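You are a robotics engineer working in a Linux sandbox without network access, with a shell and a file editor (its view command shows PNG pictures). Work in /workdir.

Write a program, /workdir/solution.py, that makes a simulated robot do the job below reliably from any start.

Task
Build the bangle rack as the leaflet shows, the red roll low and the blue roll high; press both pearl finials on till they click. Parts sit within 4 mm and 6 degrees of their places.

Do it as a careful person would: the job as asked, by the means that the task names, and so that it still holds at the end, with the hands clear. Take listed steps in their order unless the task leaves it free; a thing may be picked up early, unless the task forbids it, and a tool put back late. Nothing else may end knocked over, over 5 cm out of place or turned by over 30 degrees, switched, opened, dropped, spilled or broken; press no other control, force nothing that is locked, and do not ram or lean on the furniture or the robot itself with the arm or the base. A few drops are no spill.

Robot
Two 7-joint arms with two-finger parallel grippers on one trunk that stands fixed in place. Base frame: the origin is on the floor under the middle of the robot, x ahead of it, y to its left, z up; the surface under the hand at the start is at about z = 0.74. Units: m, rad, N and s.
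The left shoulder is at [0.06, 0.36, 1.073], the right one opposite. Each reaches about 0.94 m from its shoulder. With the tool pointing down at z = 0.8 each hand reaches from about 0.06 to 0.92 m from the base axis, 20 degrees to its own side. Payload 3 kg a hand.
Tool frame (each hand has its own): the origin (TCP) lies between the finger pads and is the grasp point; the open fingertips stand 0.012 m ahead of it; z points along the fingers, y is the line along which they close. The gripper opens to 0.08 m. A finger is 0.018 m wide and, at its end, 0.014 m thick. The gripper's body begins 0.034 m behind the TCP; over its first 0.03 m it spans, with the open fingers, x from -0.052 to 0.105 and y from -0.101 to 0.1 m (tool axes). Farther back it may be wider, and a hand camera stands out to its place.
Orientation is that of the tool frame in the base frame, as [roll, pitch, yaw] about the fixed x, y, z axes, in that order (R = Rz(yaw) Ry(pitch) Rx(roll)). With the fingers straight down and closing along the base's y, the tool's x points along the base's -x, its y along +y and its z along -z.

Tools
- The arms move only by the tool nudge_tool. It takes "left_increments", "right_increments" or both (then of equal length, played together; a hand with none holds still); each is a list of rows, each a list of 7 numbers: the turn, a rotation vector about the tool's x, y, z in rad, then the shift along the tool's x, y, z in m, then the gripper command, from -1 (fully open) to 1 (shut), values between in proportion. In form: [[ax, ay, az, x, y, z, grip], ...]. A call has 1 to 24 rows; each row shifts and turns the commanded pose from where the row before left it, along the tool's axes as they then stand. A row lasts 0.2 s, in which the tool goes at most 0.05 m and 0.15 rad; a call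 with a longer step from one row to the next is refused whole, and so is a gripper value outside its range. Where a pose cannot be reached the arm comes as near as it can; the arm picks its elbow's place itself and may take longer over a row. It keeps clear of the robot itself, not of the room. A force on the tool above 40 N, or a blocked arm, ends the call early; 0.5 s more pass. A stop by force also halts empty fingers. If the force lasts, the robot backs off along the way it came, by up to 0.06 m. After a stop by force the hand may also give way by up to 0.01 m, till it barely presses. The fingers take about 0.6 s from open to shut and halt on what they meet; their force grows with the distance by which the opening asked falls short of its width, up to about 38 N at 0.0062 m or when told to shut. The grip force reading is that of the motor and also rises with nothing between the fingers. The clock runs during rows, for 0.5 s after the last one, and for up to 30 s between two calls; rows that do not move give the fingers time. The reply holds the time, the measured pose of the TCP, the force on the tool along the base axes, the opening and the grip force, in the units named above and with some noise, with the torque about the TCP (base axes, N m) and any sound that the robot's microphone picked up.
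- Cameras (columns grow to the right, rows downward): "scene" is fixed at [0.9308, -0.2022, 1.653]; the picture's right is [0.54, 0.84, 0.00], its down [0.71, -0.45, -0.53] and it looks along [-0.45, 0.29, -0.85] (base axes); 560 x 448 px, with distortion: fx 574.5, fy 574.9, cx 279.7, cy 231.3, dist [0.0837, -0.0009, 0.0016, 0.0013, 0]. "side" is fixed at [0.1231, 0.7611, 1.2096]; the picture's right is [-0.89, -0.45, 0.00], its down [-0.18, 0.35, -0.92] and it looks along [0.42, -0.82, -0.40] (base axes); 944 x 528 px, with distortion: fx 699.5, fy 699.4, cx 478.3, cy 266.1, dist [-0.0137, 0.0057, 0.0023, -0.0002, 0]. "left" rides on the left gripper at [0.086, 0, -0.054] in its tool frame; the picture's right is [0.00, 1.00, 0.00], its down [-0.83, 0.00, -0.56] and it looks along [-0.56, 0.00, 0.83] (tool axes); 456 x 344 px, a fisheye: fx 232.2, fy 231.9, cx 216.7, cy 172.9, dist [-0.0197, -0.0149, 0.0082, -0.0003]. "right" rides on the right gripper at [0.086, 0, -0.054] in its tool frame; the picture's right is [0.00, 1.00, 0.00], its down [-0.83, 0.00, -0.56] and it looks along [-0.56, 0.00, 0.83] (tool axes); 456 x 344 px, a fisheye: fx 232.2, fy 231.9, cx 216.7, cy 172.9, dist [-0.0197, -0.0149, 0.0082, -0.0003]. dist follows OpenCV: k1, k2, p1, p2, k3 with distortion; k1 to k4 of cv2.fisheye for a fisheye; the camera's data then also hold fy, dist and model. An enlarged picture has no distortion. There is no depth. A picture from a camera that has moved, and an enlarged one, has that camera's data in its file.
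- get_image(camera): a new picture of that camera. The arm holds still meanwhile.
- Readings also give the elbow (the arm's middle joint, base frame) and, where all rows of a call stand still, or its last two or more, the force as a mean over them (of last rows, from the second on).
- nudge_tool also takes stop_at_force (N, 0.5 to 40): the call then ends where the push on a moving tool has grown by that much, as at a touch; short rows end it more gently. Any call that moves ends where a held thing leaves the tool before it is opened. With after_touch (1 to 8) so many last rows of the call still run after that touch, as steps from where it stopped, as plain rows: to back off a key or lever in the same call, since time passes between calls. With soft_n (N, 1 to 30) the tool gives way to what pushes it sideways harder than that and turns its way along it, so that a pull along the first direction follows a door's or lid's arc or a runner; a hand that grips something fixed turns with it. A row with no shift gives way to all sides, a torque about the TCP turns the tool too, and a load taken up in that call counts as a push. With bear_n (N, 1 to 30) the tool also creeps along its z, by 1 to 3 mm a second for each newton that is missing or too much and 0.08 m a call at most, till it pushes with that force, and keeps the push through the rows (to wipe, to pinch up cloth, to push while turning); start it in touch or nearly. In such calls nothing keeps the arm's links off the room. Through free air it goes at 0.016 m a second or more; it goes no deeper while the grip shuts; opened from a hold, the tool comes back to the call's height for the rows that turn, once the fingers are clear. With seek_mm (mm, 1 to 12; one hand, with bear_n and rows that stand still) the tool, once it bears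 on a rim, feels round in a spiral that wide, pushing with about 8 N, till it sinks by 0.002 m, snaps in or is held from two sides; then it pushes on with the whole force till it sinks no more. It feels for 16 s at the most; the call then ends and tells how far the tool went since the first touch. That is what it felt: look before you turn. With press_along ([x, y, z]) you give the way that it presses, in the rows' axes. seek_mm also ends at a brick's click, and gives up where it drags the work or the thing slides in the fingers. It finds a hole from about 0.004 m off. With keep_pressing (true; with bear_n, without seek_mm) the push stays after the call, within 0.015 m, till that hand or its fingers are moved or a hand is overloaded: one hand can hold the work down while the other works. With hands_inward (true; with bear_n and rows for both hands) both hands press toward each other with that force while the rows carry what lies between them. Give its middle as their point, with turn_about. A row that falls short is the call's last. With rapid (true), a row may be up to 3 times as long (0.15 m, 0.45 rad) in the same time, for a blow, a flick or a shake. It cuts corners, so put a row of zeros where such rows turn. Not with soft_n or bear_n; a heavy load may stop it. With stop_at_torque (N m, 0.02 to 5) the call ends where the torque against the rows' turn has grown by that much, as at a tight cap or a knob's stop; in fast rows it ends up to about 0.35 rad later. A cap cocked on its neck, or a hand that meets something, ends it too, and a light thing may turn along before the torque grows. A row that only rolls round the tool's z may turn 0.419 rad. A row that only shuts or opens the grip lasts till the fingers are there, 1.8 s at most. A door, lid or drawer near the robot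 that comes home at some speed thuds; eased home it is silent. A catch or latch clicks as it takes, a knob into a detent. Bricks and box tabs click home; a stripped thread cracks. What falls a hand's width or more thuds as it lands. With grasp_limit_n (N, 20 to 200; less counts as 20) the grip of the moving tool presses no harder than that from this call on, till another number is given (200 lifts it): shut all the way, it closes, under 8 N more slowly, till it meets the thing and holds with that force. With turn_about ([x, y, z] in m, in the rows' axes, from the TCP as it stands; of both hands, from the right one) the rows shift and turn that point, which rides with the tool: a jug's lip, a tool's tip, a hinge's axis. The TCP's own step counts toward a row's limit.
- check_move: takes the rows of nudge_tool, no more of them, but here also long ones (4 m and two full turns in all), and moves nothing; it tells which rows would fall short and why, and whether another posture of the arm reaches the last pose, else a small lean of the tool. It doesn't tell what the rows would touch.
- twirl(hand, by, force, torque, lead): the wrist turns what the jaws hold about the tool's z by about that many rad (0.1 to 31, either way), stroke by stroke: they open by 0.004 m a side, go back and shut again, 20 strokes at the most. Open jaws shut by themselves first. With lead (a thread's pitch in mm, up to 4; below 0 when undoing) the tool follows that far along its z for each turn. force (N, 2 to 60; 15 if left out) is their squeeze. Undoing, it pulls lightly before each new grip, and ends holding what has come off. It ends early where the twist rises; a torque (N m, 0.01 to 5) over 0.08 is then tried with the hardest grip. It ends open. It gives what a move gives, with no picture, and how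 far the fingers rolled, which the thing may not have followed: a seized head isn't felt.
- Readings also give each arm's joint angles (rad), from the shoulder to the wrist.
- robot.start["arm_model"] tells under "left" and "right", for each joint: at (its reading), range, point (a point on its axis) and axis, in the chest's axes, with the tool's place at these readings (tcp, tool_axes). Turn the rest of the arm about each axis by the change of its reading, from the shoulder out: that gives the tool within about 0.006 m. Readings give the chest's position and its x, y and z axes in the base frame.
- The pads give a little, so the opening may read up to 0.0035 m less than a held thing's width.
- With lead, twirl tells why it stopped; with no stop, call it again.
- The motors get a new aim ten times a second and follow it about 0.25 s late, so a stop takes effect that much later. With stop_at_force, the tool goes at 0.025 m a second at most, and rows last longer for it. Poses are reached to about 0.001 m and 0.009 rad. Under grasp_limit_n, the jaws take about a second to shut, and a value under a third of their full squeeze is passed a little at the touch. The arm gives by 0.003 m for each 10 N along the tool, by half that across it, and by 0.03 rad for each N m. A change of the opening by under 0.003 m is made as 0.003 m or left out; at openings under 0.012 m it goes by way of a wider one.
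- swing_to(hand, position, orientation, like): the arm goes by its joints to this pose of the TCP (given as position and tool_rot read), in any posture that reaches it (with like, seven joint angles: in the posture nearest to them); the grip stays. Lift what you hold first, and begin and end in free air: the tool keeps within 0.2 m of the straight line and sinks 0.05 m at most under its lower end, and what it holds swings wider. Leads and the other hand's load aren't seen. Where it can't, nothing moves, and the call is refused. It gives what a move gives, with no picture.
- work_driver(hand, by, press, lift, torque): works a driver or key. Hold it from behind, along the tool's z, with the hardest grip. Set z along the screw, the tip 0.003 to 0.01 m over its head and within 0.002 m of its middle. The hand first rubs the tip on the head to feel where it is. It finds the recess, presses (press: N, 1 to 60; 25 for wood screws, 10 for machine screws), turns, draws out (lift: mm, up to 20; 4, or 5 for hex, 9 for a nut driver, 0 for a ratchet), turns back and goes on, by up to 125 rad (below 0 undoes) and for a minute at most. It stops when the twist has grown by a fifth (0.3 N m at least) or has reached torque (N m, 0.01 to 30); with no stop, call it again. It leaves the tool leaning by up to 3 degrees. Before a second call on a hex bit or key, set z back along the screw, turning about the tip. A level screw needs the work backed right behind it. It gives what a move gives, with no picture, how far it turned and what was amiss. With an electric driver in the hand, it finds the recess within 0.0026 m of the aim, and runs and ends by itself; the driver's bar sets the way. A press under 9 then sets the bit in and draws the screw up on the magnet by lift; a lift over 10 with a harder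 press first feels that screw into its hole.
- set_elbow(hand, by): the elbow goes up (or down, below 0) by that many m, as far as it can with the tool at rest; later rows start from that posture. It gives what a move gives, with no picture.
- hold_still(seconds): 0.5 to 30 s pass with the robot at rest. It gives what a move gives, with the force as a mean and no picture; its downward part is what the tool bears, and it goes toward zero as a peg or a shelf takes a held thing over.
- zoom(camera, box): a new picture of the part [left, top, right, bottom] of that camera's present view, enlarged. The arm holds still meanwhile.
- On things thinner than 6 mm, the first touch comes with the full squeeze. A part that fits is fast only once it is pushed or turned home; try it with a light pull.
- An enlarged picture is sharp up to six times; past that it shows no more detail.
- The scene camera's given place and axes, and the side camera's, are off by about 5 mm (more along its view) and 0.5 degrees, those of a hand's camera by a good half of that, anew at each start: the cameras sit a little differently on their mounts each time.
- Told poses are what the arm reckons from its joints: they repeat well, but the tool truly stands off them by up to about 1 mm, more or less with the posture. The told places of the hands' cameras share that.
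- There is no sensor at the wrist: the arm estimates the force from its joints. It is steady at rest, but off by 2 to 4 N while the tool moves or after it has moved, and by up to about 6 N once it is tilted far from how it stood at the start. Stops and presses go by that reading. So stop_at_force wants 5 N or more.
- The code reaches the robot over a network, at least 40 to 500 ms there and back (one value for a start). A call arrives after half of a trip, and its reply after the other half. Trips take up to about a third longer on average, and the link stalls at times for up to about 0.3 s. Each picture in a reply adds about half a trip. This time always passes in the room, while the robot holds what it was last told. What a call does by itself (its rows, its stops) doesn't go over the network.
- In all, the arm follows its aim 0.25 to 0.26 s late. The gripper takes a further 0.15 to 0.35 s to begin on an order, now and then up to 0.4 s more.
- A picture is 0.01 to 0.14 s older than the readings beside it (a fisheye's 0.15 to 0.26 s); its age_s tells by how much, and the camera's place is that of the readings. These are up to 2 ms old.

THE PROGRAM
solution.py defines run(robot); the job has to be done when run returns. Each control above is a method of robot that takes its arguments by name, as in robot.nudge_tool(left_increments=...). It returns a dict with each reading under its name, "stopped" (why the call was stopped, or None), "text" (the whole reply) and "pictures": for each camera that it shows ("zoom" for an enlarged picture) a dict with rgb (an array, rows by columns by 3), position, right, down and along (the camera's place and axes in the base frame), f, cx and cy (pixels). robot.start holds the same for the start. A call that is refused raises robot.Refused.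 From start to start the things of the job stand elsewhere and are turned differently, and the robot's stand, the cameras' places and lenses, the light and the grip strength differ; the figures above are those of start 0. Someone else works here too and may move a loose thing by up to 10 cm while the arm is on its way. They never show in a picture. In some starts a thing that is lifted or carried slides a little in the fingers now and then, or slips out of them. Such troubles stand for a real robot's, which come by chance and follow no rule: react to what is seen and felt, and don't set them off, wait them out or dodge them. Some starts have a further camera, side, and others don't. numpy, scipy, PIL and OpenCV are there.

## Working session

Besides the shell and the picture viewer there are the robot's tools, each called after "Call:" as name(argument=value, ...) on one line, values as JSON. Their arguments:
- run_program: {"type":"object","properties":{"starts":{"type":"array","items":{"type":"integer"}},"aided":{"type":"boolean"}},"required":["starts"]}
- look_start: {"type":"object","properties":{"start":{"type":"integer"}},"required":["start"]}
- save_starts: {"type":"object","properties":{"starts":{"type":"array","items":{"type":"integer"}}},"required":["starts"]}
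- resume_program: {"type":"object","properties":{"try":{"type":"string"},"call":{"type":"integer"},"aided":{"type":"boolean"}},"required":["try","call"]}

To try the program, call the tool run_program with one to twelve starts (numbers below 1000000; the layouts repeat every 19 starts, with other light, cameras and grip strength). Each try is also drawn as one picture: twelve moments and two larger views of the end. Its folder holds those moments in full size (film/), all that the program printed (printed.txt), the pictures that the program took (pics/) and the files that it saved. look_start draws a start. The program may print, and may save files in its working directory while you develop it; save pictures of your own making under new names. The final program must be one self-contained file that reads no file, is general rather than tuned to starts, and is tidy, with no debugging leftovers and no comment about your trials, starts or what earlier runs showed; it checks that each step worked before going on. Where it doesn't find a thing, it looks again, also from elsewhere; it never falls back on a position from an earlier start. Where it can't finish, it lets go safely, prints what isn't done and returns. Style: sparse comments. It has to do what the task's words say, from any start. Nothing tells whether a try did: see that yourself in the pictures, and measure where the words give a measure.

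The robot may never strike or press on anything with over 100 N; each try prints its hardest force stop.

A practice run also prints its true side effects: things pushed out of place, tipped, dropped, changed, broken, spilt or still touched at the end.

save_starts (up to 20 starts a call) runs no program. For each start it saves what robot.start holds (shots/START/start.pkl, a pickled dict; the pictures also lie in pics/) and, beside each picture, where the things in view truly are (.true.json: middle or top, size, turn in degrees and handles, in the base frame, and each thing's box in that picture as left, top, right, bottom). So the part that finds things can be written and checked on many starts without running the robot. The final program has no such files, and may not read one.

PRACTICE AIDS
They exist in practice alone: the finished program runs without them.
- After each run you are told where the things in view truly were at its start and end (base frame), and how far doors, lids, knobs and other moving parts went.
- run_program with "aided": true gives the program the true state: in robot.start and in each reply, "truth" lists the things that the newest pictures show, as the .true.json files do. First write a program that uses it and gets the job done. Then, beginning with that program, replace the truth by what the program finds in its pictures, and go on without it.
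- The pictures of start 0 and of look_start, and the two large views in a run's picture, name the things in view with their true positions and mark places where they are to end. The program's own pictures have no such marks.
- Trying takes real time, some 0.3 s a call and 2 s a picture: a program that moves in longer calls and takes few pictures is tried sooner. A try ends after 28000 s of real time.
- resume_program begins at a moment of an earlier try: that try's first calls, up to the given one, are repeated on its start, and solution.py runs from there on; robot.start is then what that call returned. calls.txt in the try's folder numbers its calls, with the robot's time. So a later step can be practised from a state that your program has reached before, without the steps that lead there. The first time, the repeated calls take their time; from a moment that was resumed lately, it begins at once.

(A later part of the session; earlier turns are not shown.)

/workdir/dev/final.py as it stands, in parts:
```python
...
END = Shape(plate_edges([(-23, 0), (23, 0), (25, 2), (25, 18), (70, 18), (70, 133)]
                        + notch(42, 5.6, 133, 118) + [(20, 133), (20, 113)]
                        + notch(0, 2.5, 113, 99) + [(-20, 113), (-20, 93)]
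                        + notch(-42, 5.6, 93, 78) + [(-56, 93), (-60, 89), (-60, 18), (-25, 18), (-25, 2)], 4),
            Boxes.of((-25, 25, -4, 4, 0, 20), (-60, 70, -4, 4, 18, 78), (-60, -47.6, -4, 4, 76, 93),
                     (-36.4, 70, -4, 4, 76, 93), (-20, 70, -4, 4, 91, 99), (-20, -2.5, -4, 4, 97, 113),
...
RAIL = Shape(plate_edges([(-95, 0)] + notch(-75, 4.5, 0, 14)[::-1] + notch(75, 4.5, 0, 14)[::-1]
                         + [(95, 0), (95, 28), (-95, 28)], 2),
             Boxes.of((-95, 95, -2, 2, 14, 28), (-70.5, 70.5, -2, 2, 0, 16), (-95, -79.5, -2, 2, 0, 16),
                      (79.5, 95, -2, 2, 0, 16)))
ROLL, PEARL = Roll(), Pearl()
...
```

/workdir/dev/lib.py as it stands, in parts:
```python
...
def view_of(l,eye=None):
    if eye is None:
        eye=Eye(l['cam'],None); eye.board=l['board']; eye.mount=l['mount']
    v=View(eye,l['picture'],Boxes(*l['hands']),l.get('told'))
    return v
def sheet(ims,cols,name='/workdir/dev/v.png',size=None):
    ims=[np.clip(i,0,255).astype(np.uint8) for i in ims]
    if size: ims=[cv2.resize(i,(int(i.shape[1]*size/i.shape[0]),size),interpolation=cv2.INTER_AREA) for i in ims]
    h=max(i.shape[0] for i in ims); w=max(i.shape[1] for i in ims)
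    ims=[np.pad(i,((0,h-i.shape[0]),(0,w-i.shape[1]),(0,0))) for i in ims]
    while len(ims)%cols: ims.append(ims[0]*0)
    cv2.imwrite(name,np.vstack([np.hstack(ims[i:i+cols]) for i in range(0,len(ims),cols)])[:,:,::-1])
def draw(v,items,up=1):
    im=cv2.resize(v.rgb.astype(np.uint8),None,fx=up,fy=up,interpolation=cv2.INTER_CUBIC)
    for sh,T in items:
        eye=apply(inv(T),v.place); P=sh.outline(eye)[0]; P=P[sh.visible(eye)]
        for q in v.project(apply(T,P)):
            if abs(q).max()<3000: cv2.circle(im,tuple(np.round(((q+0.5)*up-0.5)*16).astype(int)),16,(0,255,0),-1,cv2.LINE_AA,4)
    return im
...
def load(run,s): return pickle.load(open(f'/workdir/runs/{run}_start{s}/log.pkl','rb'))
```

Call:
run_program(starts=[0,2,3,4,5,7,10,11,13,14,6,12], aided=true)

```text
start 0: the program ran to its end; ended at 1496 s after 943 calls; force stops 0; side effects: none; picture: runs/021_start0/film.png
truly, at the start (base frame, m): rack end middle [0.583, 0.19, 0.822], turned -90.0 degrees; rack end middle [0.573, -0.11, 0.822], turned 90.0 degrees; tie rail middle [0.428, 0.04, 0.766], turned -90.0 degrees; bangle roll middle [0.508, 0.275, 0.771], turned -15.0 degrees; bangle roll middle [0.541, -0.255, 0.765], turned -95.0 degrees; pearl finial middle [0.387, 0.033, 0.748], turned 174.0 degrees; pearl finial middle [0.403, -0.006, 0.76], turned -99.0 degrees; rack plinth middle [0.538, 0.04, 0.763], turned -90.0 degrees; grey work board middle [0.538, 0.04, 0.755], turned -90.0 degrees; bangle rack leaflet middle [0.843, 0.131, 0.873], turned -89.0 degrees
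truly, at the end (base frame, m): rack end middle [0.543, 0.114, 0.826], turned -90.0 degrees; rack end middle [0.543, -0.035, 0.826], turned -90.0 degrees; tie rail middle [0.538, 0.04, 0.855], turned -90.0 degrees; bangle roll middle [0.497, 0.04, 0.839], turned -90.0 degrees; bangle roll middle [0.58, 0.04, 0.879], turned -90.0 degrees; pearl finial middle [0.598, 0.115, 0.897], turned -156.0 degrees; pearl finial middle [0.598, -0.035, 0.897], turned -115.0 degrees
trouble: FORCED DROP tie rail f0.61 at [-66. -13. 164.] | trouble: the tie rail is not seen where it lay | trouble: the tie rail is not seen where it lay | trouble: the tie rail is not seen where it lay | trouble: FORCED DROP finial f0.57 at [  -9. -145.  124.] | the rack is built

start 2: the program ran to its end; ended at 545 s after 329 calls; force stops 0; side effects: none; picture: runs/021_start2/film.png
truly, at the start (base frame, m): rack end middle [0.533, 0.14, 0.822], turned -90.0 degrees; rack end middle [0.523, -0.16, 0.822], turned 90.0 degrees; tie rail middle [0.378, -0.01, 0.766], turned -90.0 degrees; bangle roll middle [0.553, 0.396, 0.755], turned -16.0 degrees; bangle roll middle [0.377, -0.235, 0.767], turned 56.0 degrees; pearl finial middle [0.323, 0.052, 0.748], turned -142.0 degrees; pearl finial middle [0.513, -0.304, 0.748], turned 60.0 degrees; rack plinth middle [0.488, -0.01, 0.763], turned -90.0 degrees; grey work board middle [0.488, -0.01, 0.755], turned -90.0 degrees; bangle rack leaflet middle [0.801, -0.042, 0.873], turned -97.0 degrees
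truly, at the end (base frame, m): rack end middle [0.493, 0.065, 0.826], turned -90.0 degrees; rack end middle [0.493, -0.085, 0.826], turned -90.0 degrees; tie rail middle [0.401, -0.01, 0.766], turned -90.0 degrees; bangle roll middle [0.553, 0.396, 0.755], turned -16.0 degrees; bangle roll middle [0.377, -0.235, 0.767], turned 56.0 degrees; pearl finial middle [0.323, 0.052, 0.748], turned -142.0 degrees; pearl finial middle [0.513, -0.304, 0.748], turned 60.0 degrees
trouble: FORCED DROP tie rail f0.55 at [-88.  13. 163.] | trouble: there is no room to take the tie rail | trouble: there is no room to take the tie rail | trouble: there is no room to take the tie rail | trouble: there is no room to take the tie rail | trouble: there is no room to take the tie rail | stopped: gave up after 6 tries | not done: tie rail, red roll, blue roll, finial, finial

start 3: the program ran to its end; ended at 707 s after 488 calls; force stops 0; side effects: none; picture: runs/021_start3/film.png
truly, at the start (base frame, m): rack end middle [0.583, 0.09, 0.822], turned -90.0 degrees; rack end middle [0.573, -0.21, 0.822], turned 90.0 degrees; tie rail middle [0.428, -0.06, 0.766], turned -90.0 degrees; bangle roll middle [0.443, 0.2, 0.767], turned -123.0 degrees; bangle roll middle [0.558, -0.295, 0.77], turned 0.0 degrees; pearl finial middle [0.421, 0.07, 0.76], turned -61.0 degrees; pearl finial middle [0.542, -0.338, 0.76], turned -60.0 degrees; rack plinth middle [0.538, -0.06, 0.763], turned -90.0 degrees; grey work board middle [0.538, -0.06, 0.755], turned -90.0 degrees
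truly, at the end (base frame, m): rack end middle [0.543, 0.015, 0.826], turned -90.0 degrees; rack end middle [0.543, -0.135, 0.826], turned -90.0 degrees; tie rail middle [0.539, -0.06, 0.855], turned -90.0 degrees; bangle roll middle [0.497, -0.061, 0.839], turned -90.0 degrees; bangle roll middle [0.58, -0.062, 0.879], turned 90.0 degrees; pearl finial middle [0.598, 0.015, 0.897], turned -53.0 degrees; pearl finial middle [0.598, -0.134, 0.897], turned -57.0 degrees
trouble: FORCED DROP right end f0.92 at [ 27. -78. 155.] | trouble: FORCED DROP blue roll f0.49 at [  35. -164.  187.] | the rack is built

start 4: the program ran to its end; ended at 795 s after 473 calls; force stops 1, the hardest at 40 N; side effects: none; picture: runs/021_start4/film.png
truly, at the start (base frame, m): rack end middle [0.483, 0.19, 0.822], turned -90.0 degrees; rack end middle [0.473, -0.11, 0.822], turned 90.0 degrees; tie rail middle [0.328, 0.04, 0.766], turned -90.0 degrees; bangle roll middle [0.533, 0.44, 0.755], turned 169.0 degrees; bangle roll middle [0.474, -0.246, 0.766], turned 70.0 degrees; pearl finial middle [0.324, 0.259, 0.76], turned 107.0 degrees; pearl finial middle [0.344, -0.083, 0.76], turned 69.0 degrees; bangle rack leaflet middle [0.718, -0.032, 0.873], turned -87.0 degrees; rack plinth middle [0.438, 0.04, 0.763], turned -90.0 degrees; grey work board middle [0.438, 0.04, 0.755], turned -90.0 degrees
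truly, at the end (base frame, m): rack end middle [0.443, 0.115, 0.826], turned -90.0 degrees; rack end middle [0.508, -0.322, 0.761], turned -39.0 degrees; tie rail middle [0.328, 0.04, 0.766], turned -90.0 degrees; bangle roll middle [0.533, 0.44, 0.755], turned 169.0 degrees; bangle roll middle [0.468, -0.245, 0.766], turned 69.0 degrees; pearl finial middle [0.324, 0.259, 0.76], turned 107.0 degrees; pearl finial middle [0.344, -0.083, 0.76], turned 69.0 degrees
trouble: FORCED DROP right end f0.67 at [  22. -100.  156.] | trouble: the right end cannot be made out | trouble: the right end cannot be made out | trouble: the right end cannot be made out | trouble: the right end cannot be made out | trouble: the right end is not to be found | stopped: gave up after 6 tries | not done: right end, tie rail, red roll, blue roll, finial, finial

start 5: the program ran to its end; ended at 786 s after 538 calls; force stops 0; side effects: none; picture: runs/021_start5/film.png
truly, at the start (base frame, m): rack end middle [0.533, 0.14, 0.822], turned -90.0 degrees; rack end middle [0.523, -0.16, 0.822], turned 90.0 degrees; tie rail middle [0.378, -0.01, 0.766], turned -90.0 degrees; bangle roll middle [0.508, 0.225, 0.77], turned 0.0 degrees; bangle roll middle [0.48, -0.302, 0.765], turned -104.0 degrees; pearl finial middle [0.489, 0.171, 0.76], turned -12.0 degrees; pearl finial middle [0.602, -0.062, 0.76], turned -116.0 degrees; bangle rack leaflet middle [0.779, -0.084, 0.873], turned -80.0 degrees; rack plinth middle [0.488, -0.01, 0.763], turned -90.0 degrees; grey work board middle [0.488, -0.01, 0.755], turned -90.0 degrees
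truly, at the end (base frame, m): rack end middle [0.493, 0.065, 0.826], turned -90.0 degrees; rack end middle [0.493, -0.085, 0.826], turned -90.0 degrees; tie rail middle [0.489, -0.01, 0.855], turned 90.0 degrees; bangle roll middle [0.447, -0.009, 0.839], turned -90.0 degrees; bangle roll middle [0.531, -0.009, 0.879], turned -90.0 degrees; pearl finial middle [0.548, 0.065, 0.897], turned -80.0 degrees; pearl finial middle [0.548, -0.085, 0.897], turned -88.0 degrees
trouble: FORCED DROP tie rail f0.84 at [-22.  11. 164.] | trouble: FORCED DROP red roll f0.52 at [ -6. 134. 178.] | trouble: the finial is not seen where it lay | the rack is built

start 7: the program ran to its end; ended at 595 s after 374 calls; force stops 0; side effects: none; picture: runs/021_start7/film.png
truly, at the start (base frame, m): rack end middle [0.533, 0.19, 0.822], turned -90.0 degrees; rack end middle [0.523, -0.11, 0.822], turned 90.0 degrees; tie rail middle [0.378, 0.04, 0.766], turned -90.0 degrees; bangle roll middle [0.433, 0.398, 0.756], turned -109.0 degrees; bangle roll middle [0.424, -0.206, 0.77], turned -161.0 degrees; pearl finial middle [0.364, -0.113, 0.76], turned 97.0 degrees; pearl finial middle [0.612, -0.136, 0.76], turned -108.0 degrees; rack plinth middle [0.488, 0.04, 0.763], turned -90.0 degrees; grey work board middle [0.488, 0.04, 0.755], turned -90.0 degrees; bangle rack leaflet middle [0.781, 0.081, 0.873], turned -88.0 degrees
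truly, at the end (base frame, m): rack end middle [0.493, 0.115, 0.826], turned -90.0 degrees; rack end middle [0.493, -0.035, 0.826], turned -90.0 degrees; tie rail middle [0.364, 0.026, 0.763], turned -90.0 degrees; bangle roll middle [0.434, 0.398, 0.756], turned -109.0 degrees; bangle roll middle [0.424, -0.206, 0.77], turned -161.0 degrees; pearl finial middle [0.364, -0.113, 0.76], turned 97.0 degrees; pearl finial middle [0.612, -0.136, 0.76], turned -108.0 degrees
trouble: FORCED DROP tie rail f0.51 at [-88. -13. 164.] | trouble: the tie rail does not go into its place | trouble: the tie rail is not seen where it lay | trouble: there is no room to take the tie rail | trouble: there is no room to take the tie rail | trouble: there is no room to take the tie rail | stopped: gave up after 6 tries | not done: tie rail, red roll, blue roll, finial, finial

start 10: the program ran to its end; ended at 578 s after 331 calls; force stops 0; side effects: none; picture: runs/021_start10/film.png
truly, at the start (base frame, m): rack end middle [0.633, 0.09, 0.822], turned -90.0 degrees; rack end middle [0.623, -0.21, 0.822], turned 90.0 degrees; tie rail middle [0.478, -0.06, 0.766], turned -90.0 degrees; bangle roll middle [0.596, 0.193, 0.767], turned 137.0 degrees; bangle roll middle [0.519, -0.309, 0.767], turned -25.0 degrees; pearl finial middle [0.449, 0.133, 0.76], turned 142.0 degrees; pearl finial middle [0.463, -0.182, 0.76], turned 50.0 degrees; rack plinth middle [0.588, -0.06, 0.763], turned -90.0 degrees; grey work board middle [0.588, -0.06, 0.755], turned -90.0 degrees; bangle rack leaflet middle [0.897, -0.072, 0.873], turned -88.0 degrees
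truly, at the end (base frame, m): rack end middle [0.592, 0.015, 0.826], turned -90.0 degrees; rack end middle [0.609, -0.173, 0.838], turned 3.0 degrees; tie rail middle [0.478, -0.06, 0.766], turned -90.0 degrees; bangle roll middle [0.597, 0.194, 0.767], turned 137.0 degrees; bangle roll middle [0.519, -0.308, 0.767], turned -25.0 degrees; pearl finial middle [0.449, 0.133, 0.76], turned 142.0 degrees; pearl finial middle [0.463, -0.182, 0.76], turned 50.0 degrees
trouble: FORCED DROP right end f0.48 at [  20. -114.  156.] | trouble: the right end cannot be made out | trouble: the right end cannot be made out | trouble: the right end cannot be made out | trouble: the right end cannot be made out | trouble: the right end cannot be made out | stopped: gave up after 6 tries | not done: right end, tie rail, red roll, blue roll, finial, finial

start 11: the program ran to its end; ended at 1840 s after 1272 calls; force stops 0; side effects: none; picture: runs/021_start11/film.png
truly, at the start (base frame, m): rack end middle [0.533, 0.14, 0.822], turned -90.0 degrees; rack end middle [0.523, -0.16, 0.822], turned 90.0 degrees; tie rail middle [0.378, -0.01, 0.766], turned -90.0 degrees; bangle roll middle [0.555, 0.171, 0.767], turned 0.0 degrees; bangle roll middle [0.607, -0.02, 0.767], turned 87.0 degrees; pearl finial middle [0.491, 0.296, 0.748], turned 59.0 degrees; pearl finial middle [0.431, -0.184, 0.76], turned -152.0 degrees; rack plinth middle [0.488, -0.01, 0.763], turned -90.0 degrees; grey work board middle [0.488, -0.01, 0.755], turned -90.0 degrees; bangle rack leaflet middle [0.801, 0.027, 0.873], turned -84.0 degrees
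truly, at the end (base frame, m): rack end middle [0.493, 0.065, 0.826], turned -90.0 degrees; rack end middle [0.493, -0.085, 0.826], turned -90.0 degrees; tie rail middle [0.487, -0.009, 0.855], turned -90.0 degrees; bangle roll middle [0.446, -0.011, 0.839], turned -90.0 degrees; bangle roll middle [0.53, -0.009, 0.879], turned 90.0 degrees; pearl finial middle [0.548, 0.065, 0.897], turned -29.0 degrees; pearl finial middle [0.545, -0.16, 0.776], turned 138.0 degrees
P right end f0.70 at [ 22. -97. 156.] | trouble: the finial is not seen where it lay | trouble: FORCED DROP finial f0.74 at [  60. -149.  192.] | trouble: the finial is not to be found | trouble: the finial is not to be found | trouble: the finial is not to be found | trouble: the finial is not to be found | trouble: the finial is not to be found | stopped: gave up after 6 tries | not done: finial

start 13: the program ran to its end; ended at 472 s after 341 calls; force stops 0; side effects: none; picture: runs/021_start13/film.png
truly, at the start (base frame, m): rack end middle [0.633, 0.09, 0.822], turned -90.0 degrees; rack end middle [0.623, -0.21, 0.822], turned 90.0 degrees; tie rail middle [0.478, -0.06, 0.766], turned -90.0 degrees; bangle roll middle [0.573, 0.136, 0.767], turned 167.0 degrees; bangle roll middle [0.532, -0.26, 0.767], turned -169.0 degrees; pearl finial middle [0.706, -0.032, 0.76], turned 39.0 degrees; pearl finial middle [0.655, -0.337, 0.76], turned 154.0 degrees; rack plinth middle [0.588, -0.06, 0.763], turned -90.0 degrees; grey work board middle [0.588, -0.06, 0.755], turned -90.0 degrees; bangle rack leaflet middle [0.9, -0.121, 0.873], turned -86.0 degrees
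truly, at the end (base frame, m): rack end middle [0.682, 0.077, 0.824], turned -94.0 degrees; rack end middle [0.623, -0.21, 0.822], turned 90.0 degrees; tie rail middle [0.478, -0.06, 0.766], turned -90.0 degrees; bangle roll middle [0.573, 0.136, 0.767], turned 167.0 degrees; bangle roll middle [0.532, -0.26, 0.767], turned -169.0 degrees; pearl finial middle [0.706, -0.032, 0.76], turned 39.0 degrees; pearl finial middle [0.655, -0.337, 0.76], turned 154.0 degrees
trouble: the left hand was stopped: stopped in row 4 (left hand): the  | trouble: the left end cannot be made out | trouble: the left end cannot be made out | trouble: the left end cannot be made out | trouble: the left end cannot be made out | trouble: the left end cannot be made out | stopped: gave up after 6 tries | not done: left end, right end, tie rail, red roll, blue roll, finial,

start 14: the program ran to its end; ended at 1330 s after 853 calls; force stops 0; side effects: none; picture: runs/021_start14/film.png
truly, at the start (base frame, m): rack end middle [0.583, 0.09, 0.822], turned -90.0 degrees; rack end middle [0.573, -0.21, 0.822], turned 90.0 degrees; tie rail middle [0.428, -0.06, 0.766], turned -90.0 degrees; bangle roll middle [0.436, 0.142, 0.767], turned -177.0 degrees; bangle roll middle [0.528, -0.354, 0.765], turned 82.0 degrees; pearl finial middle [0.403, 0.004, 0.76], turned 177.0 degrees; pearl finial middle [0.422, -0.18, 0.76], turned -72.0 degrees; rack plinth middle [0.538, -0.06, 0.763], turned -90.0 degrees; grey work board middle [0.538, -0.06, 0.755], turned -90.0 degrees; bangle rack leaflet middle [0.855, -0.056, 0.873], turned -106.0 degrees
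truly, at the end (base frame, m): rack end middle [0.543, 0.017, 0.827], turned -90.0 degrees; rack end middle [0.542, -0.135, 0.826], turned -90.0 degrees; tie rail middle [0.595, -0.043, 0.829], turned -69.0 degrees; bangle roll middle [0.436, 0.139, 0.767], turned -177.0 degrees; bangle roll middle [0.531, -0.355, 0.765], turned 82.0 degrees; pearl finial middle [0.403, 0.004, 0.76], turned 177.0 degrees; pearl finial middle [0.422, -0.18, 0.76], turned -72.0 degrees
ke the left end | trouble: the right hand does not reach its aim | trouble: the right hand does not reach its aim | trouble: the right hand does not reach its aim | trouble: the right hand does not reach its aim | trouble: the right hand does not reach its aim | trouble: the right hand does not reach its aim | stopped: gave up after 6 tries | not done: tie rail, red roll, blue roll, finial, finial

start 6: the program ran to its end; ended at 362 s after 225 calls; force stops 0; side effects: none; picture: runs/021_start6/film.png
truly, at the start (base frame, m): rack end middle [0.633, 0.19, 0.822], turned -90.0 degrees; rack end middle [0.623, -0.11, 0.822], turned 90.0 degrees; tie rail middle [0.478, 0.04, 0.766], turned -90.0 degrees; bangle roll middle [0.509, 0.25, 0.767], turned 97.0 degrees; bangle roll middle [0.614, -0.235, 0.767], turned -105.0 degrees; pearl finial middle [0.459, 0.278, 0.76], turned 4.0 degrees; pearl finial middle [0.424, -0.215, 0.748], turned 51.0 degrees; rack plinth middle [0.588, 0.04, 0.763], turned -90.0 degrees; grey work board middle [0.588, 0.04, 0.755], turned -90.0 degrees; bangle rack leaflet middle [0.877, -0.069, 0.873], turned -101.0 degrees
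truly, at the end (base frame, m): rack end middle [0.614, 0.152, 0.822], turned -90.0 degrees; rack end middle [0.623, -0.11, 0.822], turned 90.0 degrees; tie rail middle [0.478, 0.04, 0.766], turned -90.0 degrees; bangle roll middle [0.516, 0.251, 0.767], turned 97.0 degrees; bangle roll middle [0.617, -0.236, 0.767], turned -105.0 degrees; pearl finial middle [0.459, 0.278, 0.76], turned 4.0 degrees; pearl finial middle [0.424, -0.215, 0.748], turned 51.0 degrees
trouble: FORCED DROP left end f0.48 at [ 47. 112. 156.] | trouble: the left end cannot be made out | trouble: the left end cannot be made out | trouble: the left end cannot be made out | trouble: the left end cannot be made out | trouble: the left end cannot be made out | stopped: gave up after 6 tries | not done: left end, right end, tie rail, red roll, blue roll, finial,

start 12: the program ran to its end; ended at 981 s after 647 calls; force stops 0; side effects: none; picture: runs/021_start12/film.png
truly, at the start (base frame, m): rack end middle [0.483, 0.19, 0.822], turned -90.0 degrees; rack end middle [0.473, -0.11, 0.822], turned 90.0 degrees; tie rail middle [0.328, 0.04, 0.766], turned -90.0 degrees; bangle roll middle [0.476, 0.242, 0.767], turned -175.0 degrees; bangle roll middle [0.485, -0.149, 0.767], turned 169.0 degrees; pearl finial middle [0.541, 0.077, 0.76], turned 31.0 degrees; pearl finial middle [0.244, -0.124, 0.748], turned 98.0 degrees; bangle rack leaflet middle [0.714, -0.011, 0.873], turned -84.0 degrees; rack plinth middle [0.438, 0.04, 0.763], turned -90.0 degrees; grey work board middle [0.438, 0.04, 0.755], turned -90.0 degrees
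truly, at the end (base frame, m): rack end middle [0.443, 0.115, 0.826], turned -90.0 degrees; rack end middle [0.516, -0.32, 0.744], turned -30.0 degrees; tie rail middle [0.328, 0.04, 0.766], turned -90.0 degrees; bangle roll middle [0.477, 0.235, 0.767], turned -175.0 degrees; bangle roll middle [0.483, -0.158, 0.767], turned 169.0 degrees; pearl finial middle [0.407, 0.391, 0.748], turned 39.0 degrees; pearl finial middle [0.244, -0.124, 0.748], turned 98.0 degrees
DROP right end f0.73 at [ 17. -94. 183.] | trouble: the right end does not get into its place | trouble: the right hand was stopped: stopped in row 15 (right hand): t | trouble: the right end cannot be made out | trouble: the right end cannot be made out | trouble: the right end cannot be made out | stopped: gave up after 6 tries | not done: right end, tie rail, red roll, blue roll, finial, finial
```

```bash
cd /workdir/dev; cat > t42.py <<'EOF'
# RUN start:index ... -> pictures with the program's estimates
from lib import *
SH={'end':END,'rail':RAIL,'roll':ROLL,'finial':PEARL}
ims=[]
for a in sys.argv[2:]:
    s,ii=a.split(':'); L=load(sys.argv[1],s)
    for i in ii.split(','):
        l=L[int(i)]; v=view_of(l)
        im=draw(v,[(SH[n.split()[-1]],T) for n,T in l['parts'] if T is not None and n!='finial'][:3],1)
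        h,w=im.shape[:2]; k=min(400/w,330/h); im=cv2.resize(im,None,fx=k,fy=k,interpolation=cv2.INTER_AREA)
        cv2.putText(im,'%s:%s'%(s,i),(2,14),0,0.5,(255,0,0),2); ims.append(im)
sheet(ims,4)
EOF
cd ..; for s in 13 6 10; do echo == $s; grep -A22 -m1 "^>> trouble" runs/021_start$s/notes.txt | cut -c1-170; done
```

```text
== 13
>> trouble: the left hand was stopped: stopped in row 4 (left hand): the held thing left the tool; the commanded pose is now the measured one
#118 t169 recover 
#122 t173 spot False left end L27 sh 0.91 
#125 t177 spot False left end L28 sh 0.91 
#128 t182 spot True left end L29 sh 0.70 est [ 15.5 112.9 151.6] err [-78.5 -24.1  79.6] yaw -94.0 tilt 25
#134 t192 study False left end L31 sh 0.52 est [ 47.6 220.6 195.3] err [-46.4  83.6 123.3] yaw -94.0 tilt 25 off 260.6
#137 t196 spot False left end L32 sh 0.52 
#140 t198 spot False left end L33 sh 0.52 
#143 t202 spot False left end L34 sh 0.52 
#146 t206 spot True left end L35 sh 0.70 est [ 47.8 126.1 153.7] err [-46.2 -10.9  81.7] yaw -94.0 tilt 25
#149 t211 study False left end L36 sh 0.70 est [ 47.8 126.1 153.7] err [-46.2 -10.9  81.7] yaw -94.0 tilt 25 off 242.2
#152 t216 spot False left end L37 sh 0.70 
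#155 t219 spot False left end L38 sh 0.70 
#158 t222 spot True left end L39 sh 0.54 est [-11.9 112.3 176.8] err [-105.9  -24.7  104.8] yaw -94.0 tilt 25
>> trouble: the left end cannot be made out
#158 t222 recover 
#161 t226 study False left end L40 sh 0.54 est [-11.9 112.3 176.8] err [-105.9  -24.7  104.8] yaw -94.0 tilt 25 off 210.5
#164 t230 spot False left end L41 sh 0.54 
#167 t234 spot True left end L42 sh 0.82 est [ 22.4 131.1 153.2] err [-71.6  -5.9  81.2] yaw -94.0 tilt 25
#170 t238 study False left end L43 sh 0.82 est [ 22.4 131.1 153.2] err [-71.6  -5.9  81.2] yaw -94.0 tilt 25 off 234.4
#173 t242 spot False left end L44 sh 0.82 
#176 t245 spot False left end L45 sh 0.82 
#179 t249 spot True left end L46 sh 0.52 est [ 12.6 115.3 187.2] err [-81.4 -21.7 115.2] yaw -94.0 tilt 25
== 6
>> trouble: FORCED DROP left end f0.48 at [ 47. 112. 156.]
#114 t192 recover 
#118 t198 spot False left end L25 sh 0.95 
#121 t202 spot False left end L26 sh 0.95 
#124 t206 spot True left end L27 sh 0.70 est [  5.5  61.  200.2] err [-20.5 -51.  130.2] yaw -90.0 tilt 0
#127 t211 study False left end L28 sh 0.70 est [  5.5  61.  200.2] err [-20.5 -51.  130.2] yaw -90.0 tilt 0 off 255.1
#130 t215 spot False left end L29 sh 0.70 
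#133 t219 spot False left end L30 sh 0.70 
#136 t223 spot True left end L31 sh 0.87 est [ -2.2 116.6 108.9] err [-28.2   4.6  38.9] yaw -90.0 tilt 0
#139 t228 study False left end L32 sh 0.87 est [ -2.2 116.6 108.9] err [-28.2   4.6  38.9] yaw -90.0 tilt 0 off 188.1
#142 t233 spot True left end L33 sh 0.61 est [ 31.  108.9  86.8] err [ 5.  -3.1 16.8] yaw -90.0 tilt 0
>> trouble: the left end cannot be made out
#142 t233 recover 
#145 t238 study False left end L34 sh 0.61 est [ 31.  108.9  86.8] err [ 5.  -3.1 16.8] yaw -90.0 tilt 0 off 132.8
#148 t242 spot True left end L35 sh 0.58 est [-10.9 114.4 180. ] err [-36.9   2.4 110. ] yaw -90.0 tilt 0
#151 t247 study False left end L36 sh 0.58 est [-10.9 114.4 180. ] err [-36.9   2.4 110. ] yaw -90.0 tilt 0 off 233.6
#154 t251 spot True left end L37 sh 0.82 est [ 27.1 111.7 110.2] err [ 1.1 -0.3 40.2] yaw -90.0 tilt 0
#157 t256 study False left end L38 sh 0.82 est [ 27.1 111.7 110.2] err [ 1.1 -0.3 40.2] yaw -90.0 tilt 0 off 178.3
#160 t260 spot True left end L39 sh 0.74 est [ 39.  113.6  97.9] err [13.   1.6 27.9] yaw -90.0 tilt 0
>> trouble: the left end cannot be made out
#160 t260 recover 
#163 t264 study False left end L40 sh 0.74 est [ 39.  113.6  97.9] err [13.   1.6 27.9] yaw -90.0 tilt 0 off 185.6
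#166 t269 spot True left end L41 sh 0.89 est [ 40.9 110.9  98.2] err [14.9 -1.1 28.2] yaw -90.0 tilt 0
== 10
>> trouble: FORCED DROP right end f0.48 at [  20. -114.  156.]
#162 t289 recover 
#166 t295 spot False right end L35 sh 1.00 
#169 t300 spot False right end L36 sh 1.00 
#172 t304 spot True right end L37 sh 0.52 est [ -28.5 -123.7  196.5] err [-49.5 -10.7 110.5] yaw 3.0 tilt 11
#175 t309 study False right end L38 sh 0.52 est [ -28.5 -123.7  196.5] err [-49.5 -10.7 110.5] yaw 3.0 tilt 11 off 267.2
#178 t313 spot False right end L39 sh 0.52 
#181 t317 spot False right end L40 sh 0.52 
#184 t322 spot True right end L41 sh 0.54 est [  26.6 -104.2  136. ] err [ 5.6  8.8 50. ] yaw 3.0 tilt 11
#187 t327 study False right end L42 sh 0.54 est [  26.6 -104.2  136. ] err [ 5.6  8.8 50. ] yaw 3.0 tilt 11 off 220.6
#190 t331 spot False right end L43 sh 0.54 
#194 t340 spot False right end L44 sh 0.54 
#198 t349 spot True right end L45 sh 0.52 est [  22.8 -117.1  103.5] err [ 1.8 -4.1 17.5] yaw 3.0 tilt 11
>> trouble: the right end cannot be made out
#198 t349 recover 
#201 t353 study False right end L46 sh 0.52 est [  22.8 -117.1  103.5] err [ 1.8 -4.1 17.5] yaw 3.0 tilt 11 off 201.1
#204 t357 spot False right end L47 sh 0.52 
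#207 t361 spot True right end L48 sh 0.68 est [  20.2 -111.7  110.7] err [-0.8  1.3 24.7] yaw 3.0 tilt 11
#210 t366 study False right end L49 sh 0.68 est [  20.2 -111.7  110.7] err [-0.8  1.3 24.7] yaw 3.0 tilt 11 off 192.6
#213 t371 spot False right end L50 sh 0.68 
#216 t376 spot True right end L51 sh 0.51 est [  27.6 -121.5  110.3] err [ 6.6 -8.5 24.3] yaw 3.0 tilt 11
#219 t380 study False right end L52 sh 0.51 est [  27.6 -121.5  110.3] err [ 6.6 -8.5 24.3] yaw 3.0 tilt 11 off 201.2
#222 t384 spot True right end L53 sh 0.53 est [  16.  -107.9  113.5] err [-5.   5.1 27.5] yaw 3.0 tilt 11
```

```bash
cd /workdir/dev; python3 t42.py 021 13:27,29,30,35 6:25,27,28,37 10:35,37,38,45
```

```text
(no output)
```

View /workdir/dev/v.png

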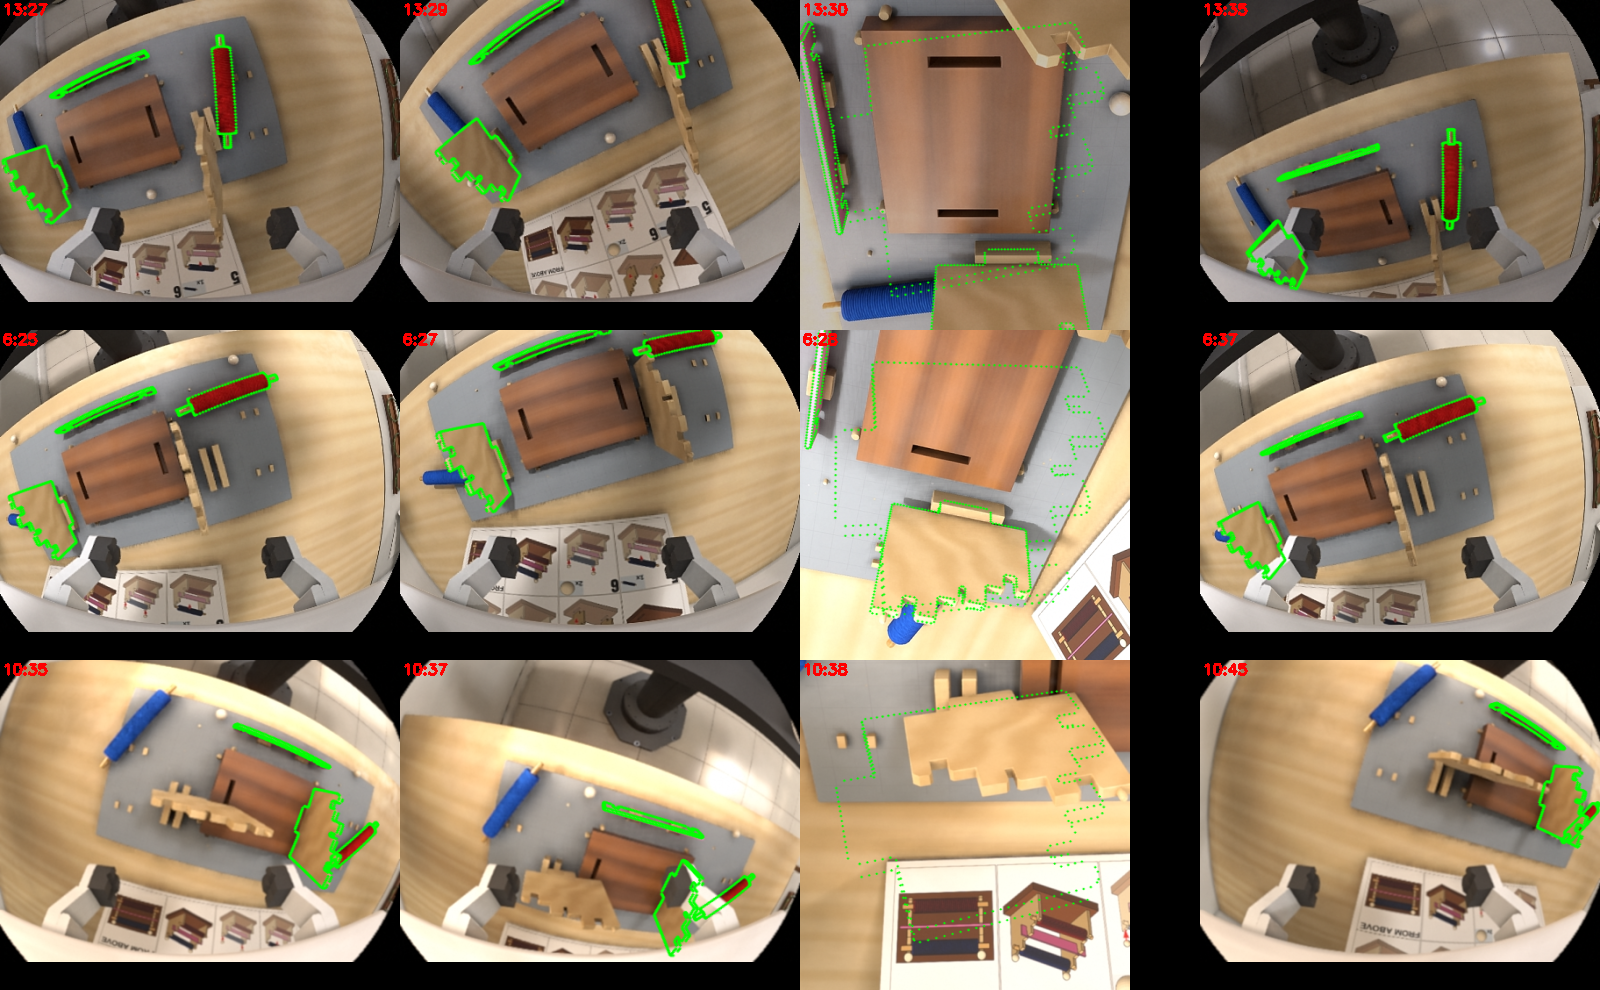

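```bash
cd /workdir; for s in 7 14; do echo == $s; grep -A42 -m1 "^>> trouble" runs/021_start$s/notes.txt | grep -v "spot False" | cut -c1-190; done
```

```text
== 7
>> trouble: FORCED DROP tie rail f0.51 at [-88. -13. 164.]
#205 t339 recover 
#209 t344 spot True tie rail L43 sh 0.85 est [-96.3 -21.2  93.2] err [ -8.3 -20.2  79.2] yaw -90.0 tilt 0
#224 t374 study True tie rail L47 sh 0.74 est [-87.7  21.1  27.7] err [ 0.3 22.1 13.7] yaw -90.0 tilt 0 off 129.5 cpu2.8
#224 take tie rail left c1.11 hand [-86.9  31.7  37.4  -1.6  -0.1   0.2] w0.020 to [0. 0.] t0
#230 t385 confirm tie rail L48 sh 0.71 est [-88.1  19.4  25.9] err [-0.1 20.4 11.9] yaw -90.0 tilt 0
#232 t390 touch False tool [-87.6  29.8  37. ] F [ 1.8 -0.6  0.5]
#236 t393 check_hold tie rail L49 sh 0.83 est [-89.2  18.8  40.2] err [-0.2 19.8 -3.8] yaw -90.0 tilt 3 tool [-87.6  29.9  66.5] F [-0.8  0.6 -3.3] w 0.0029 grip [-15.5   0.8  38.2]
#237 t398 bring [ 0.  0. 89.] [    0.     0. -1571.]
#239 t399 check_hold tie rail L50 sh 0.87 est [  0.8   1.2 149.2] err [-0.2 19.2 -8.8] yaw -89.0 tilt 7 tool [  0.6  15.7 175.9] F [-0.7 -2.1 -2.3] w 0.0029 grip [-15.7   0.8  40.3]
#240 t399 seen_goal L51 sh 0.89 shift [-0.2 -0.3  0.1]
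#244 t407 touch True tool [  0.3  13.4 138.8] F [-1.4 -1.3 -1.5]
#246 t408 check_hold tie rail L52 sh 0.88 est [  0.7  -4.2 117.3] err [ 0.7 14.8  0.3] yaw -90.0 tilt 1 tool [  0.3  13.4 138.8] F [-1.3 -1.3 -2.4] w 0.0029 grip [-18.4   1.   35. ]
#249 t412 check_hold tie rail L53 sh 0.90 est [  0.6  -3.6 126.9] err [ 0.6 15.4 -2.1] yaw -90.0 tilt 1 tool [  0.3  13.6 150.7] F [ 1.2  0.  -3.3] w 0.0029 grip [-17.9   1.   37.4]
#250 t412 seen_goal L54 sh 0.86 shift [0.1 0.2 0.2]
#254 t419 touch True tool [ -0.1  17.8 139. ] F [ 0.5 -0.1 -1.2]
#256 t420 check_hold tie rail L55 sh 0.85 est [  0.1  -1.  117.7] err [ 0.1 14.   0.7] yaw -90.0 tilt 2 tool [ -0.1  17.7 139. ] F [ 0.2 -0.4 -0.9] w 0.0029 grip [-19.1   1.1  35. ]
#259 t424 check_hold tie rail L56 sh 0.87 est [  0.   -0.2 128.1] err [ 0.  14.8 -0.9] yaw -90.0 tilt 2 tool [ -0.2  18.1 150.6] F [ 1.  -0.5 -3.1] w 0.0029 grip [-18.7   1.   36.3]
#260 t424 seen_goal L57 sh 0.88 shift [-0.3  0.1  0.4]
#264 t431 touch True tool [  0.3  18.5 138.7] F [ 0.  -1.2 -1.2]
#266 t433 check_hold tie rail L58 sh 0.86 est [  0.7  -0.4 117. ] err [ 0.7 13.6  0. ] yaw -90.0 tilt 2 tool [  0.4  18.4 138.7] F [-0.1 -1.4 -1.3] w 0.0029 grip [-19.2   1.1  35.4]
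#269 t435 check_hold tie rail L59 sh 0.87 est [  1.7   0.1 128.9] err [ 0.7 14.1 -0.1] yaw -90.0 tilt 2 tool [  1.4  18.6 150.5] F [ 0.4 -1.9 -2.5] w 0.0029 grip [-18.9   1.1  35.3]
#270 t435 seen_goal L60 sh 0.89 shift [0.3 0.  0.2]
#274 t443 touch True tool [  0.7  18.6 138.7] F [ 0.7 -2.2 -1.8]
#276 t444 check_hold tie rail L61 sh 0.88 est [  1.1  -0.5 117.1] err [ 1.1 13.5  0.1] yaw -90.0 tilt 2 tool [  0.8  18.6 138.7] F [ 0.6 -2.2 -1.9] w 0.0029 grip [-19.5   1.   35.4]
>> trouble: the tie rail does not go into its place
#280 t448 check_hold tie rail L62 sh 0.88 est [  0.8   1.3 148.9] err [-0.2 15.3 -0.1] yaw -90.0 tilt 2 tool [  1.3  18.9 170.8] F [ 0.5 -0.4 -2. ] w 0.0029 grip [-17.8  -0.6  35.7]
#281 t453 bring [-110.    0.    0.] [    0.     0. -1571.]
#283 t454 check_hold tie rail L63 sh 0.79 est [-109.     0.4   39.6] err [ 0.  14.4  0.6] yaw -90.0 tilt 2 tool [-109.7   18.1   61. ] F [ 0.3 -1.4 -2.8] w 0.0029 grip [-17.9  -0.6  35.3]
#285 t459 touch True tool [-110.2   18.    47.5] F [-0.7 -1.3 -1.4]
#288 t463 recover  cpu2.3
#293 t470 study False tie rail L64 sh 0.79 est [-109.5    0.4   26.1] err [14.5 14.4 15.1] yaw -90.0 tilt 133 off 134.1
#296 t473 spot True tie rail L65 sh 0.89 est [-126.9  -16.3   13.3] err [-2.9 -2.3  2.3] yaw -90.0 tilt 133
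#304 t485 study True tie rail L67 sh 0.87 est [-124.3  -15.1   11.8] err [-0.3 -1.1  0.8] yaw -90.0 tilt 133 off 178.3
#304 take tie rail right c8.07 hand [-129.7  -15.    23.1    1.6   -0.5   -0.2] w0.044 to [40. 12.] t20
>> trouble: the tie rail is not seen where it lay
#312 t499 recover 
#322 t513 study True tie rail L70 sh 0.82 est [-122.4  -15.1    9.7] err [ 1.6 -1.1 -1.3] yaw -90.0 tilt 133 off 178.9
#322 t513 in_the_way []
#332 t529 study True tie rail L72 sh 0.81 est [-122.5  -15.1   10.2] err [ 1.5 -1.1 -0.8] yaw -90.0 tilt 133 off 178.6
>> trouble: there is no room to take the tie rail
#333 t530 recover 
#342 t544 study True tie rail L74 sh 0.82 est [-122.3  -15.3   10. ] err [ 1.7 -1.3 -1. ] yaw -90.0 tilt 133 off 178.6
== 14
>> trouble: FORCED DROP tie rail f0.66 at [-66.  12. 164.]
#204 t325 recover 
#208 t330 spot True tie rail L43 sh 0.78 est [-74.6  -8.2 105.3] err [-8.6 -8.2 69.3] yaw -90.0 tilt 0
#211 t338 study False tie rail L44 sh 0.78 est [-74.6  -8.2 105.3] err [-8.6 -8.2 69.3] yaw -90.0 tilt 0 off 125.6
#215 t347 spot True tie rail L45 sh 0.62 est [-78.6 -10.6 110.9] err [-12.6 -10.6  74.9] yaw -90.0 tilt 0
#218 t355 study False tie rail L46 sh 0.62 est [-78.6 -10.6 110.9] err [-12.6 -10.6  74.9] yaw -90.0 tilt 0 off 133.5
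#221 t361 spot True tie rail L47 sh 0.54 est [-90.5  11.1 182.2] err [-24.5  11.1 146.2] yaw -90.0 tilt 0
>> trouble: the tie rail cannot be made out
#221 t361 recover 
#231 t380 study False tie rail L50 sh 0.67 est [-67.9   0.3  40.4] err [-1.9  0.3  4.4] yaw -90.0 tilt 0 off 105.1 cpu1.6
#236 t388 spot True tie rail L51 sh 0.64 est [-65.6   0.1  47.9] err [ 0.4  0.1 11.9] yaw -90.0 tilt 0
#244 t400 study True tie rail L53 sh 0.69 est [-67.8  -0.8  42. ] err [-1.8 -0.8  6. ] yaw -90.0 tilt 0 off 92.1
#244 t400 in_the_way ['right end']
#253 t412 study True right end L55 sh 0.99 est [  4.5 -74.3  75. ] err [-0.5  0.7  1. ] yaw -90.0 tilt 0 off 1.1
#253 take right end right c0.76 hand [ 26.5 -74.3 108.    0.   -0.   -0.2] w0.030 to [  40. -150.] t0
#259 t421 confirm right end L56 sh 0.92 est [  4.6 -74.6  75.2] err [-0.4  0.4  1.2] yaw -90.0 tilt 0
#261 t425 touch False tool [ 26.9 -74.8 108.5] F [ 0.2 -1.7 -2.6]
#265 t429 check_hold right end L57 sh 0.98 est [  5.1 -75.1 104.9] err [ 0.1 -0.1  0.9] yaw -90.0 tilt 0 tool [ 27.1 -75.5 138.5] F [ 0.  -1.  -3.3] w 0.0077 grip [47.6  0.2 96.6]
#266 t431 bring [  40. -150.    0.] [0. 0. 0.]
#268 t432 check_hold right end L58 sh 0.99 est [  45.2 -150.1   95.7] err [ 0.2 -0.1  0.7] yaw -90.0 tilt 0 tool [  67.1 -150.5  129.4] F [ 0.7 -1.1 -2.9] w 0.0077 grip [47.6  0.1 96.6]
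#270 t437 touch False tool [  67.1 -150.2  104.7] F [-0.6 -0.5  4.9]
#282 t454 study True right end L60 sh 0.94 est [  45.2 -149.7   71.1] err [ 0.2 -0.7  1.1] yaw -90.0 tilt 0 off 85.0
#290 t465 study True tie rail L62 sh 0.67 est [-67.    0.9  41.1] err [-1.  -0.1  5.1] yaw -90.0 tilt 0 off 93.1
#290 take tie rail right c2.97 hand [-66.9 -11.1  43.    1.6   0.1  -0. ] w0.020 to [40. 12.] t20
#294 t471 confirm tie rail L63 sh 0.96 est [-67.7  -0.2  39.3] err [-1.7 -1.2  3.3] yaw -90.0 tilt 0
#296 t475 touch False tool [-67.5 -11.6  41.1] F [-0.4  0.2 -2.1]
#300 t479 check_hold tie rail L64 sh 0.95 est [-68.4  -1.4  67.7] err [-0.4 -1.4  1.7] yaw -91.0 tilt 6 tool [-67.7 -12.3  71. ] F [ 0.2  0.6 -3.1] w 0.0035 grip [-11.2   0.5  17.4]
#301 t482 bring [ 39.7  12.  123. ] [ 275.  275. 1553.]
#303 t483 check_hold tie rail L65 sh 0.97 est [ 44.1  12.1 160.4] err [ 0.1 -0.9  0.4] yaw -90.0 tilt 20 tool [ 46.1   1.3 164.7] F [ 0.   0.  -5.4] w 0.0035 grip [-11.3   0.5  18.5]
#305 t488 touch True tool [ 47.2   1.2 141.3] F [-1.1  2.5 -0.2]
#307 t491 build tie rail done False cpu6.2
#307 t491 clear_ahead  cpu4.4
#318 t510 study True right end L67 sh 0.98 est [  45.3 -149.9   71.5] err [ 0.3 -0.9  1.5] yaw -90.0 tilt 0 off 85.4
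#318 t510 in_the_way ['tie rail']
#328 t528 study True tie rail L70 sh 0.98 est [38.4  3.1 87. ] err [ 0.4  0.1 -0. ] yaw -90.0 tilt 43 off 84.4 cpu1.9
#328 take tie rail left c5.10 hand [37.5 12.  95.2 -1.7  0.4  0.6] w0.020 to [44. 12.] t20
#335 t539 confirm tie rail L71 sh 0.80 est [37.7  3.  86.9] err [-0.3  0.  -0.1] yaw -90.0 tilt 43
#337 t544 touch False tool [37.  12.2 95.3] F [ 0.5 -2.   0.3]
#341 t547 check_hold tie rail L72 sh 0.95 est [ 36.9   2.3 117.4] err [-1.1 -0.7  0.4] yaw -91.0 tilt 42 tool [ 36.6  11.9 125.2] F [ 2.4 -0.8 -2.3] w 0.0035 grip [-12.3  -0.1  15.1]
#342 t550 bring [ 44.3  12.  123. ] [  275.  -275. -1553.]
#344 t551 check_hold tie rail L73 sh 0.94 est [ 40.   11.7 160.6] err [-1.  -0.3  0.6] yaw -90.0 tilt 20 tool [ 39.5  24.  162.7] F [0.6 0.9 0.1] w 0.0035 grip [-12.2  -0.3  16.1]
#345 t555 touch False tool [ 39.8  25.  138.1] F [1.9 0.2 1.9]
#360 t580 study True tie rail L76 sh 0.89 est [57.3 17.3 78.1] err [0.3 0.3 1.1] yaw -69.0 tilt 122 off 137.9 cpu2.4
```

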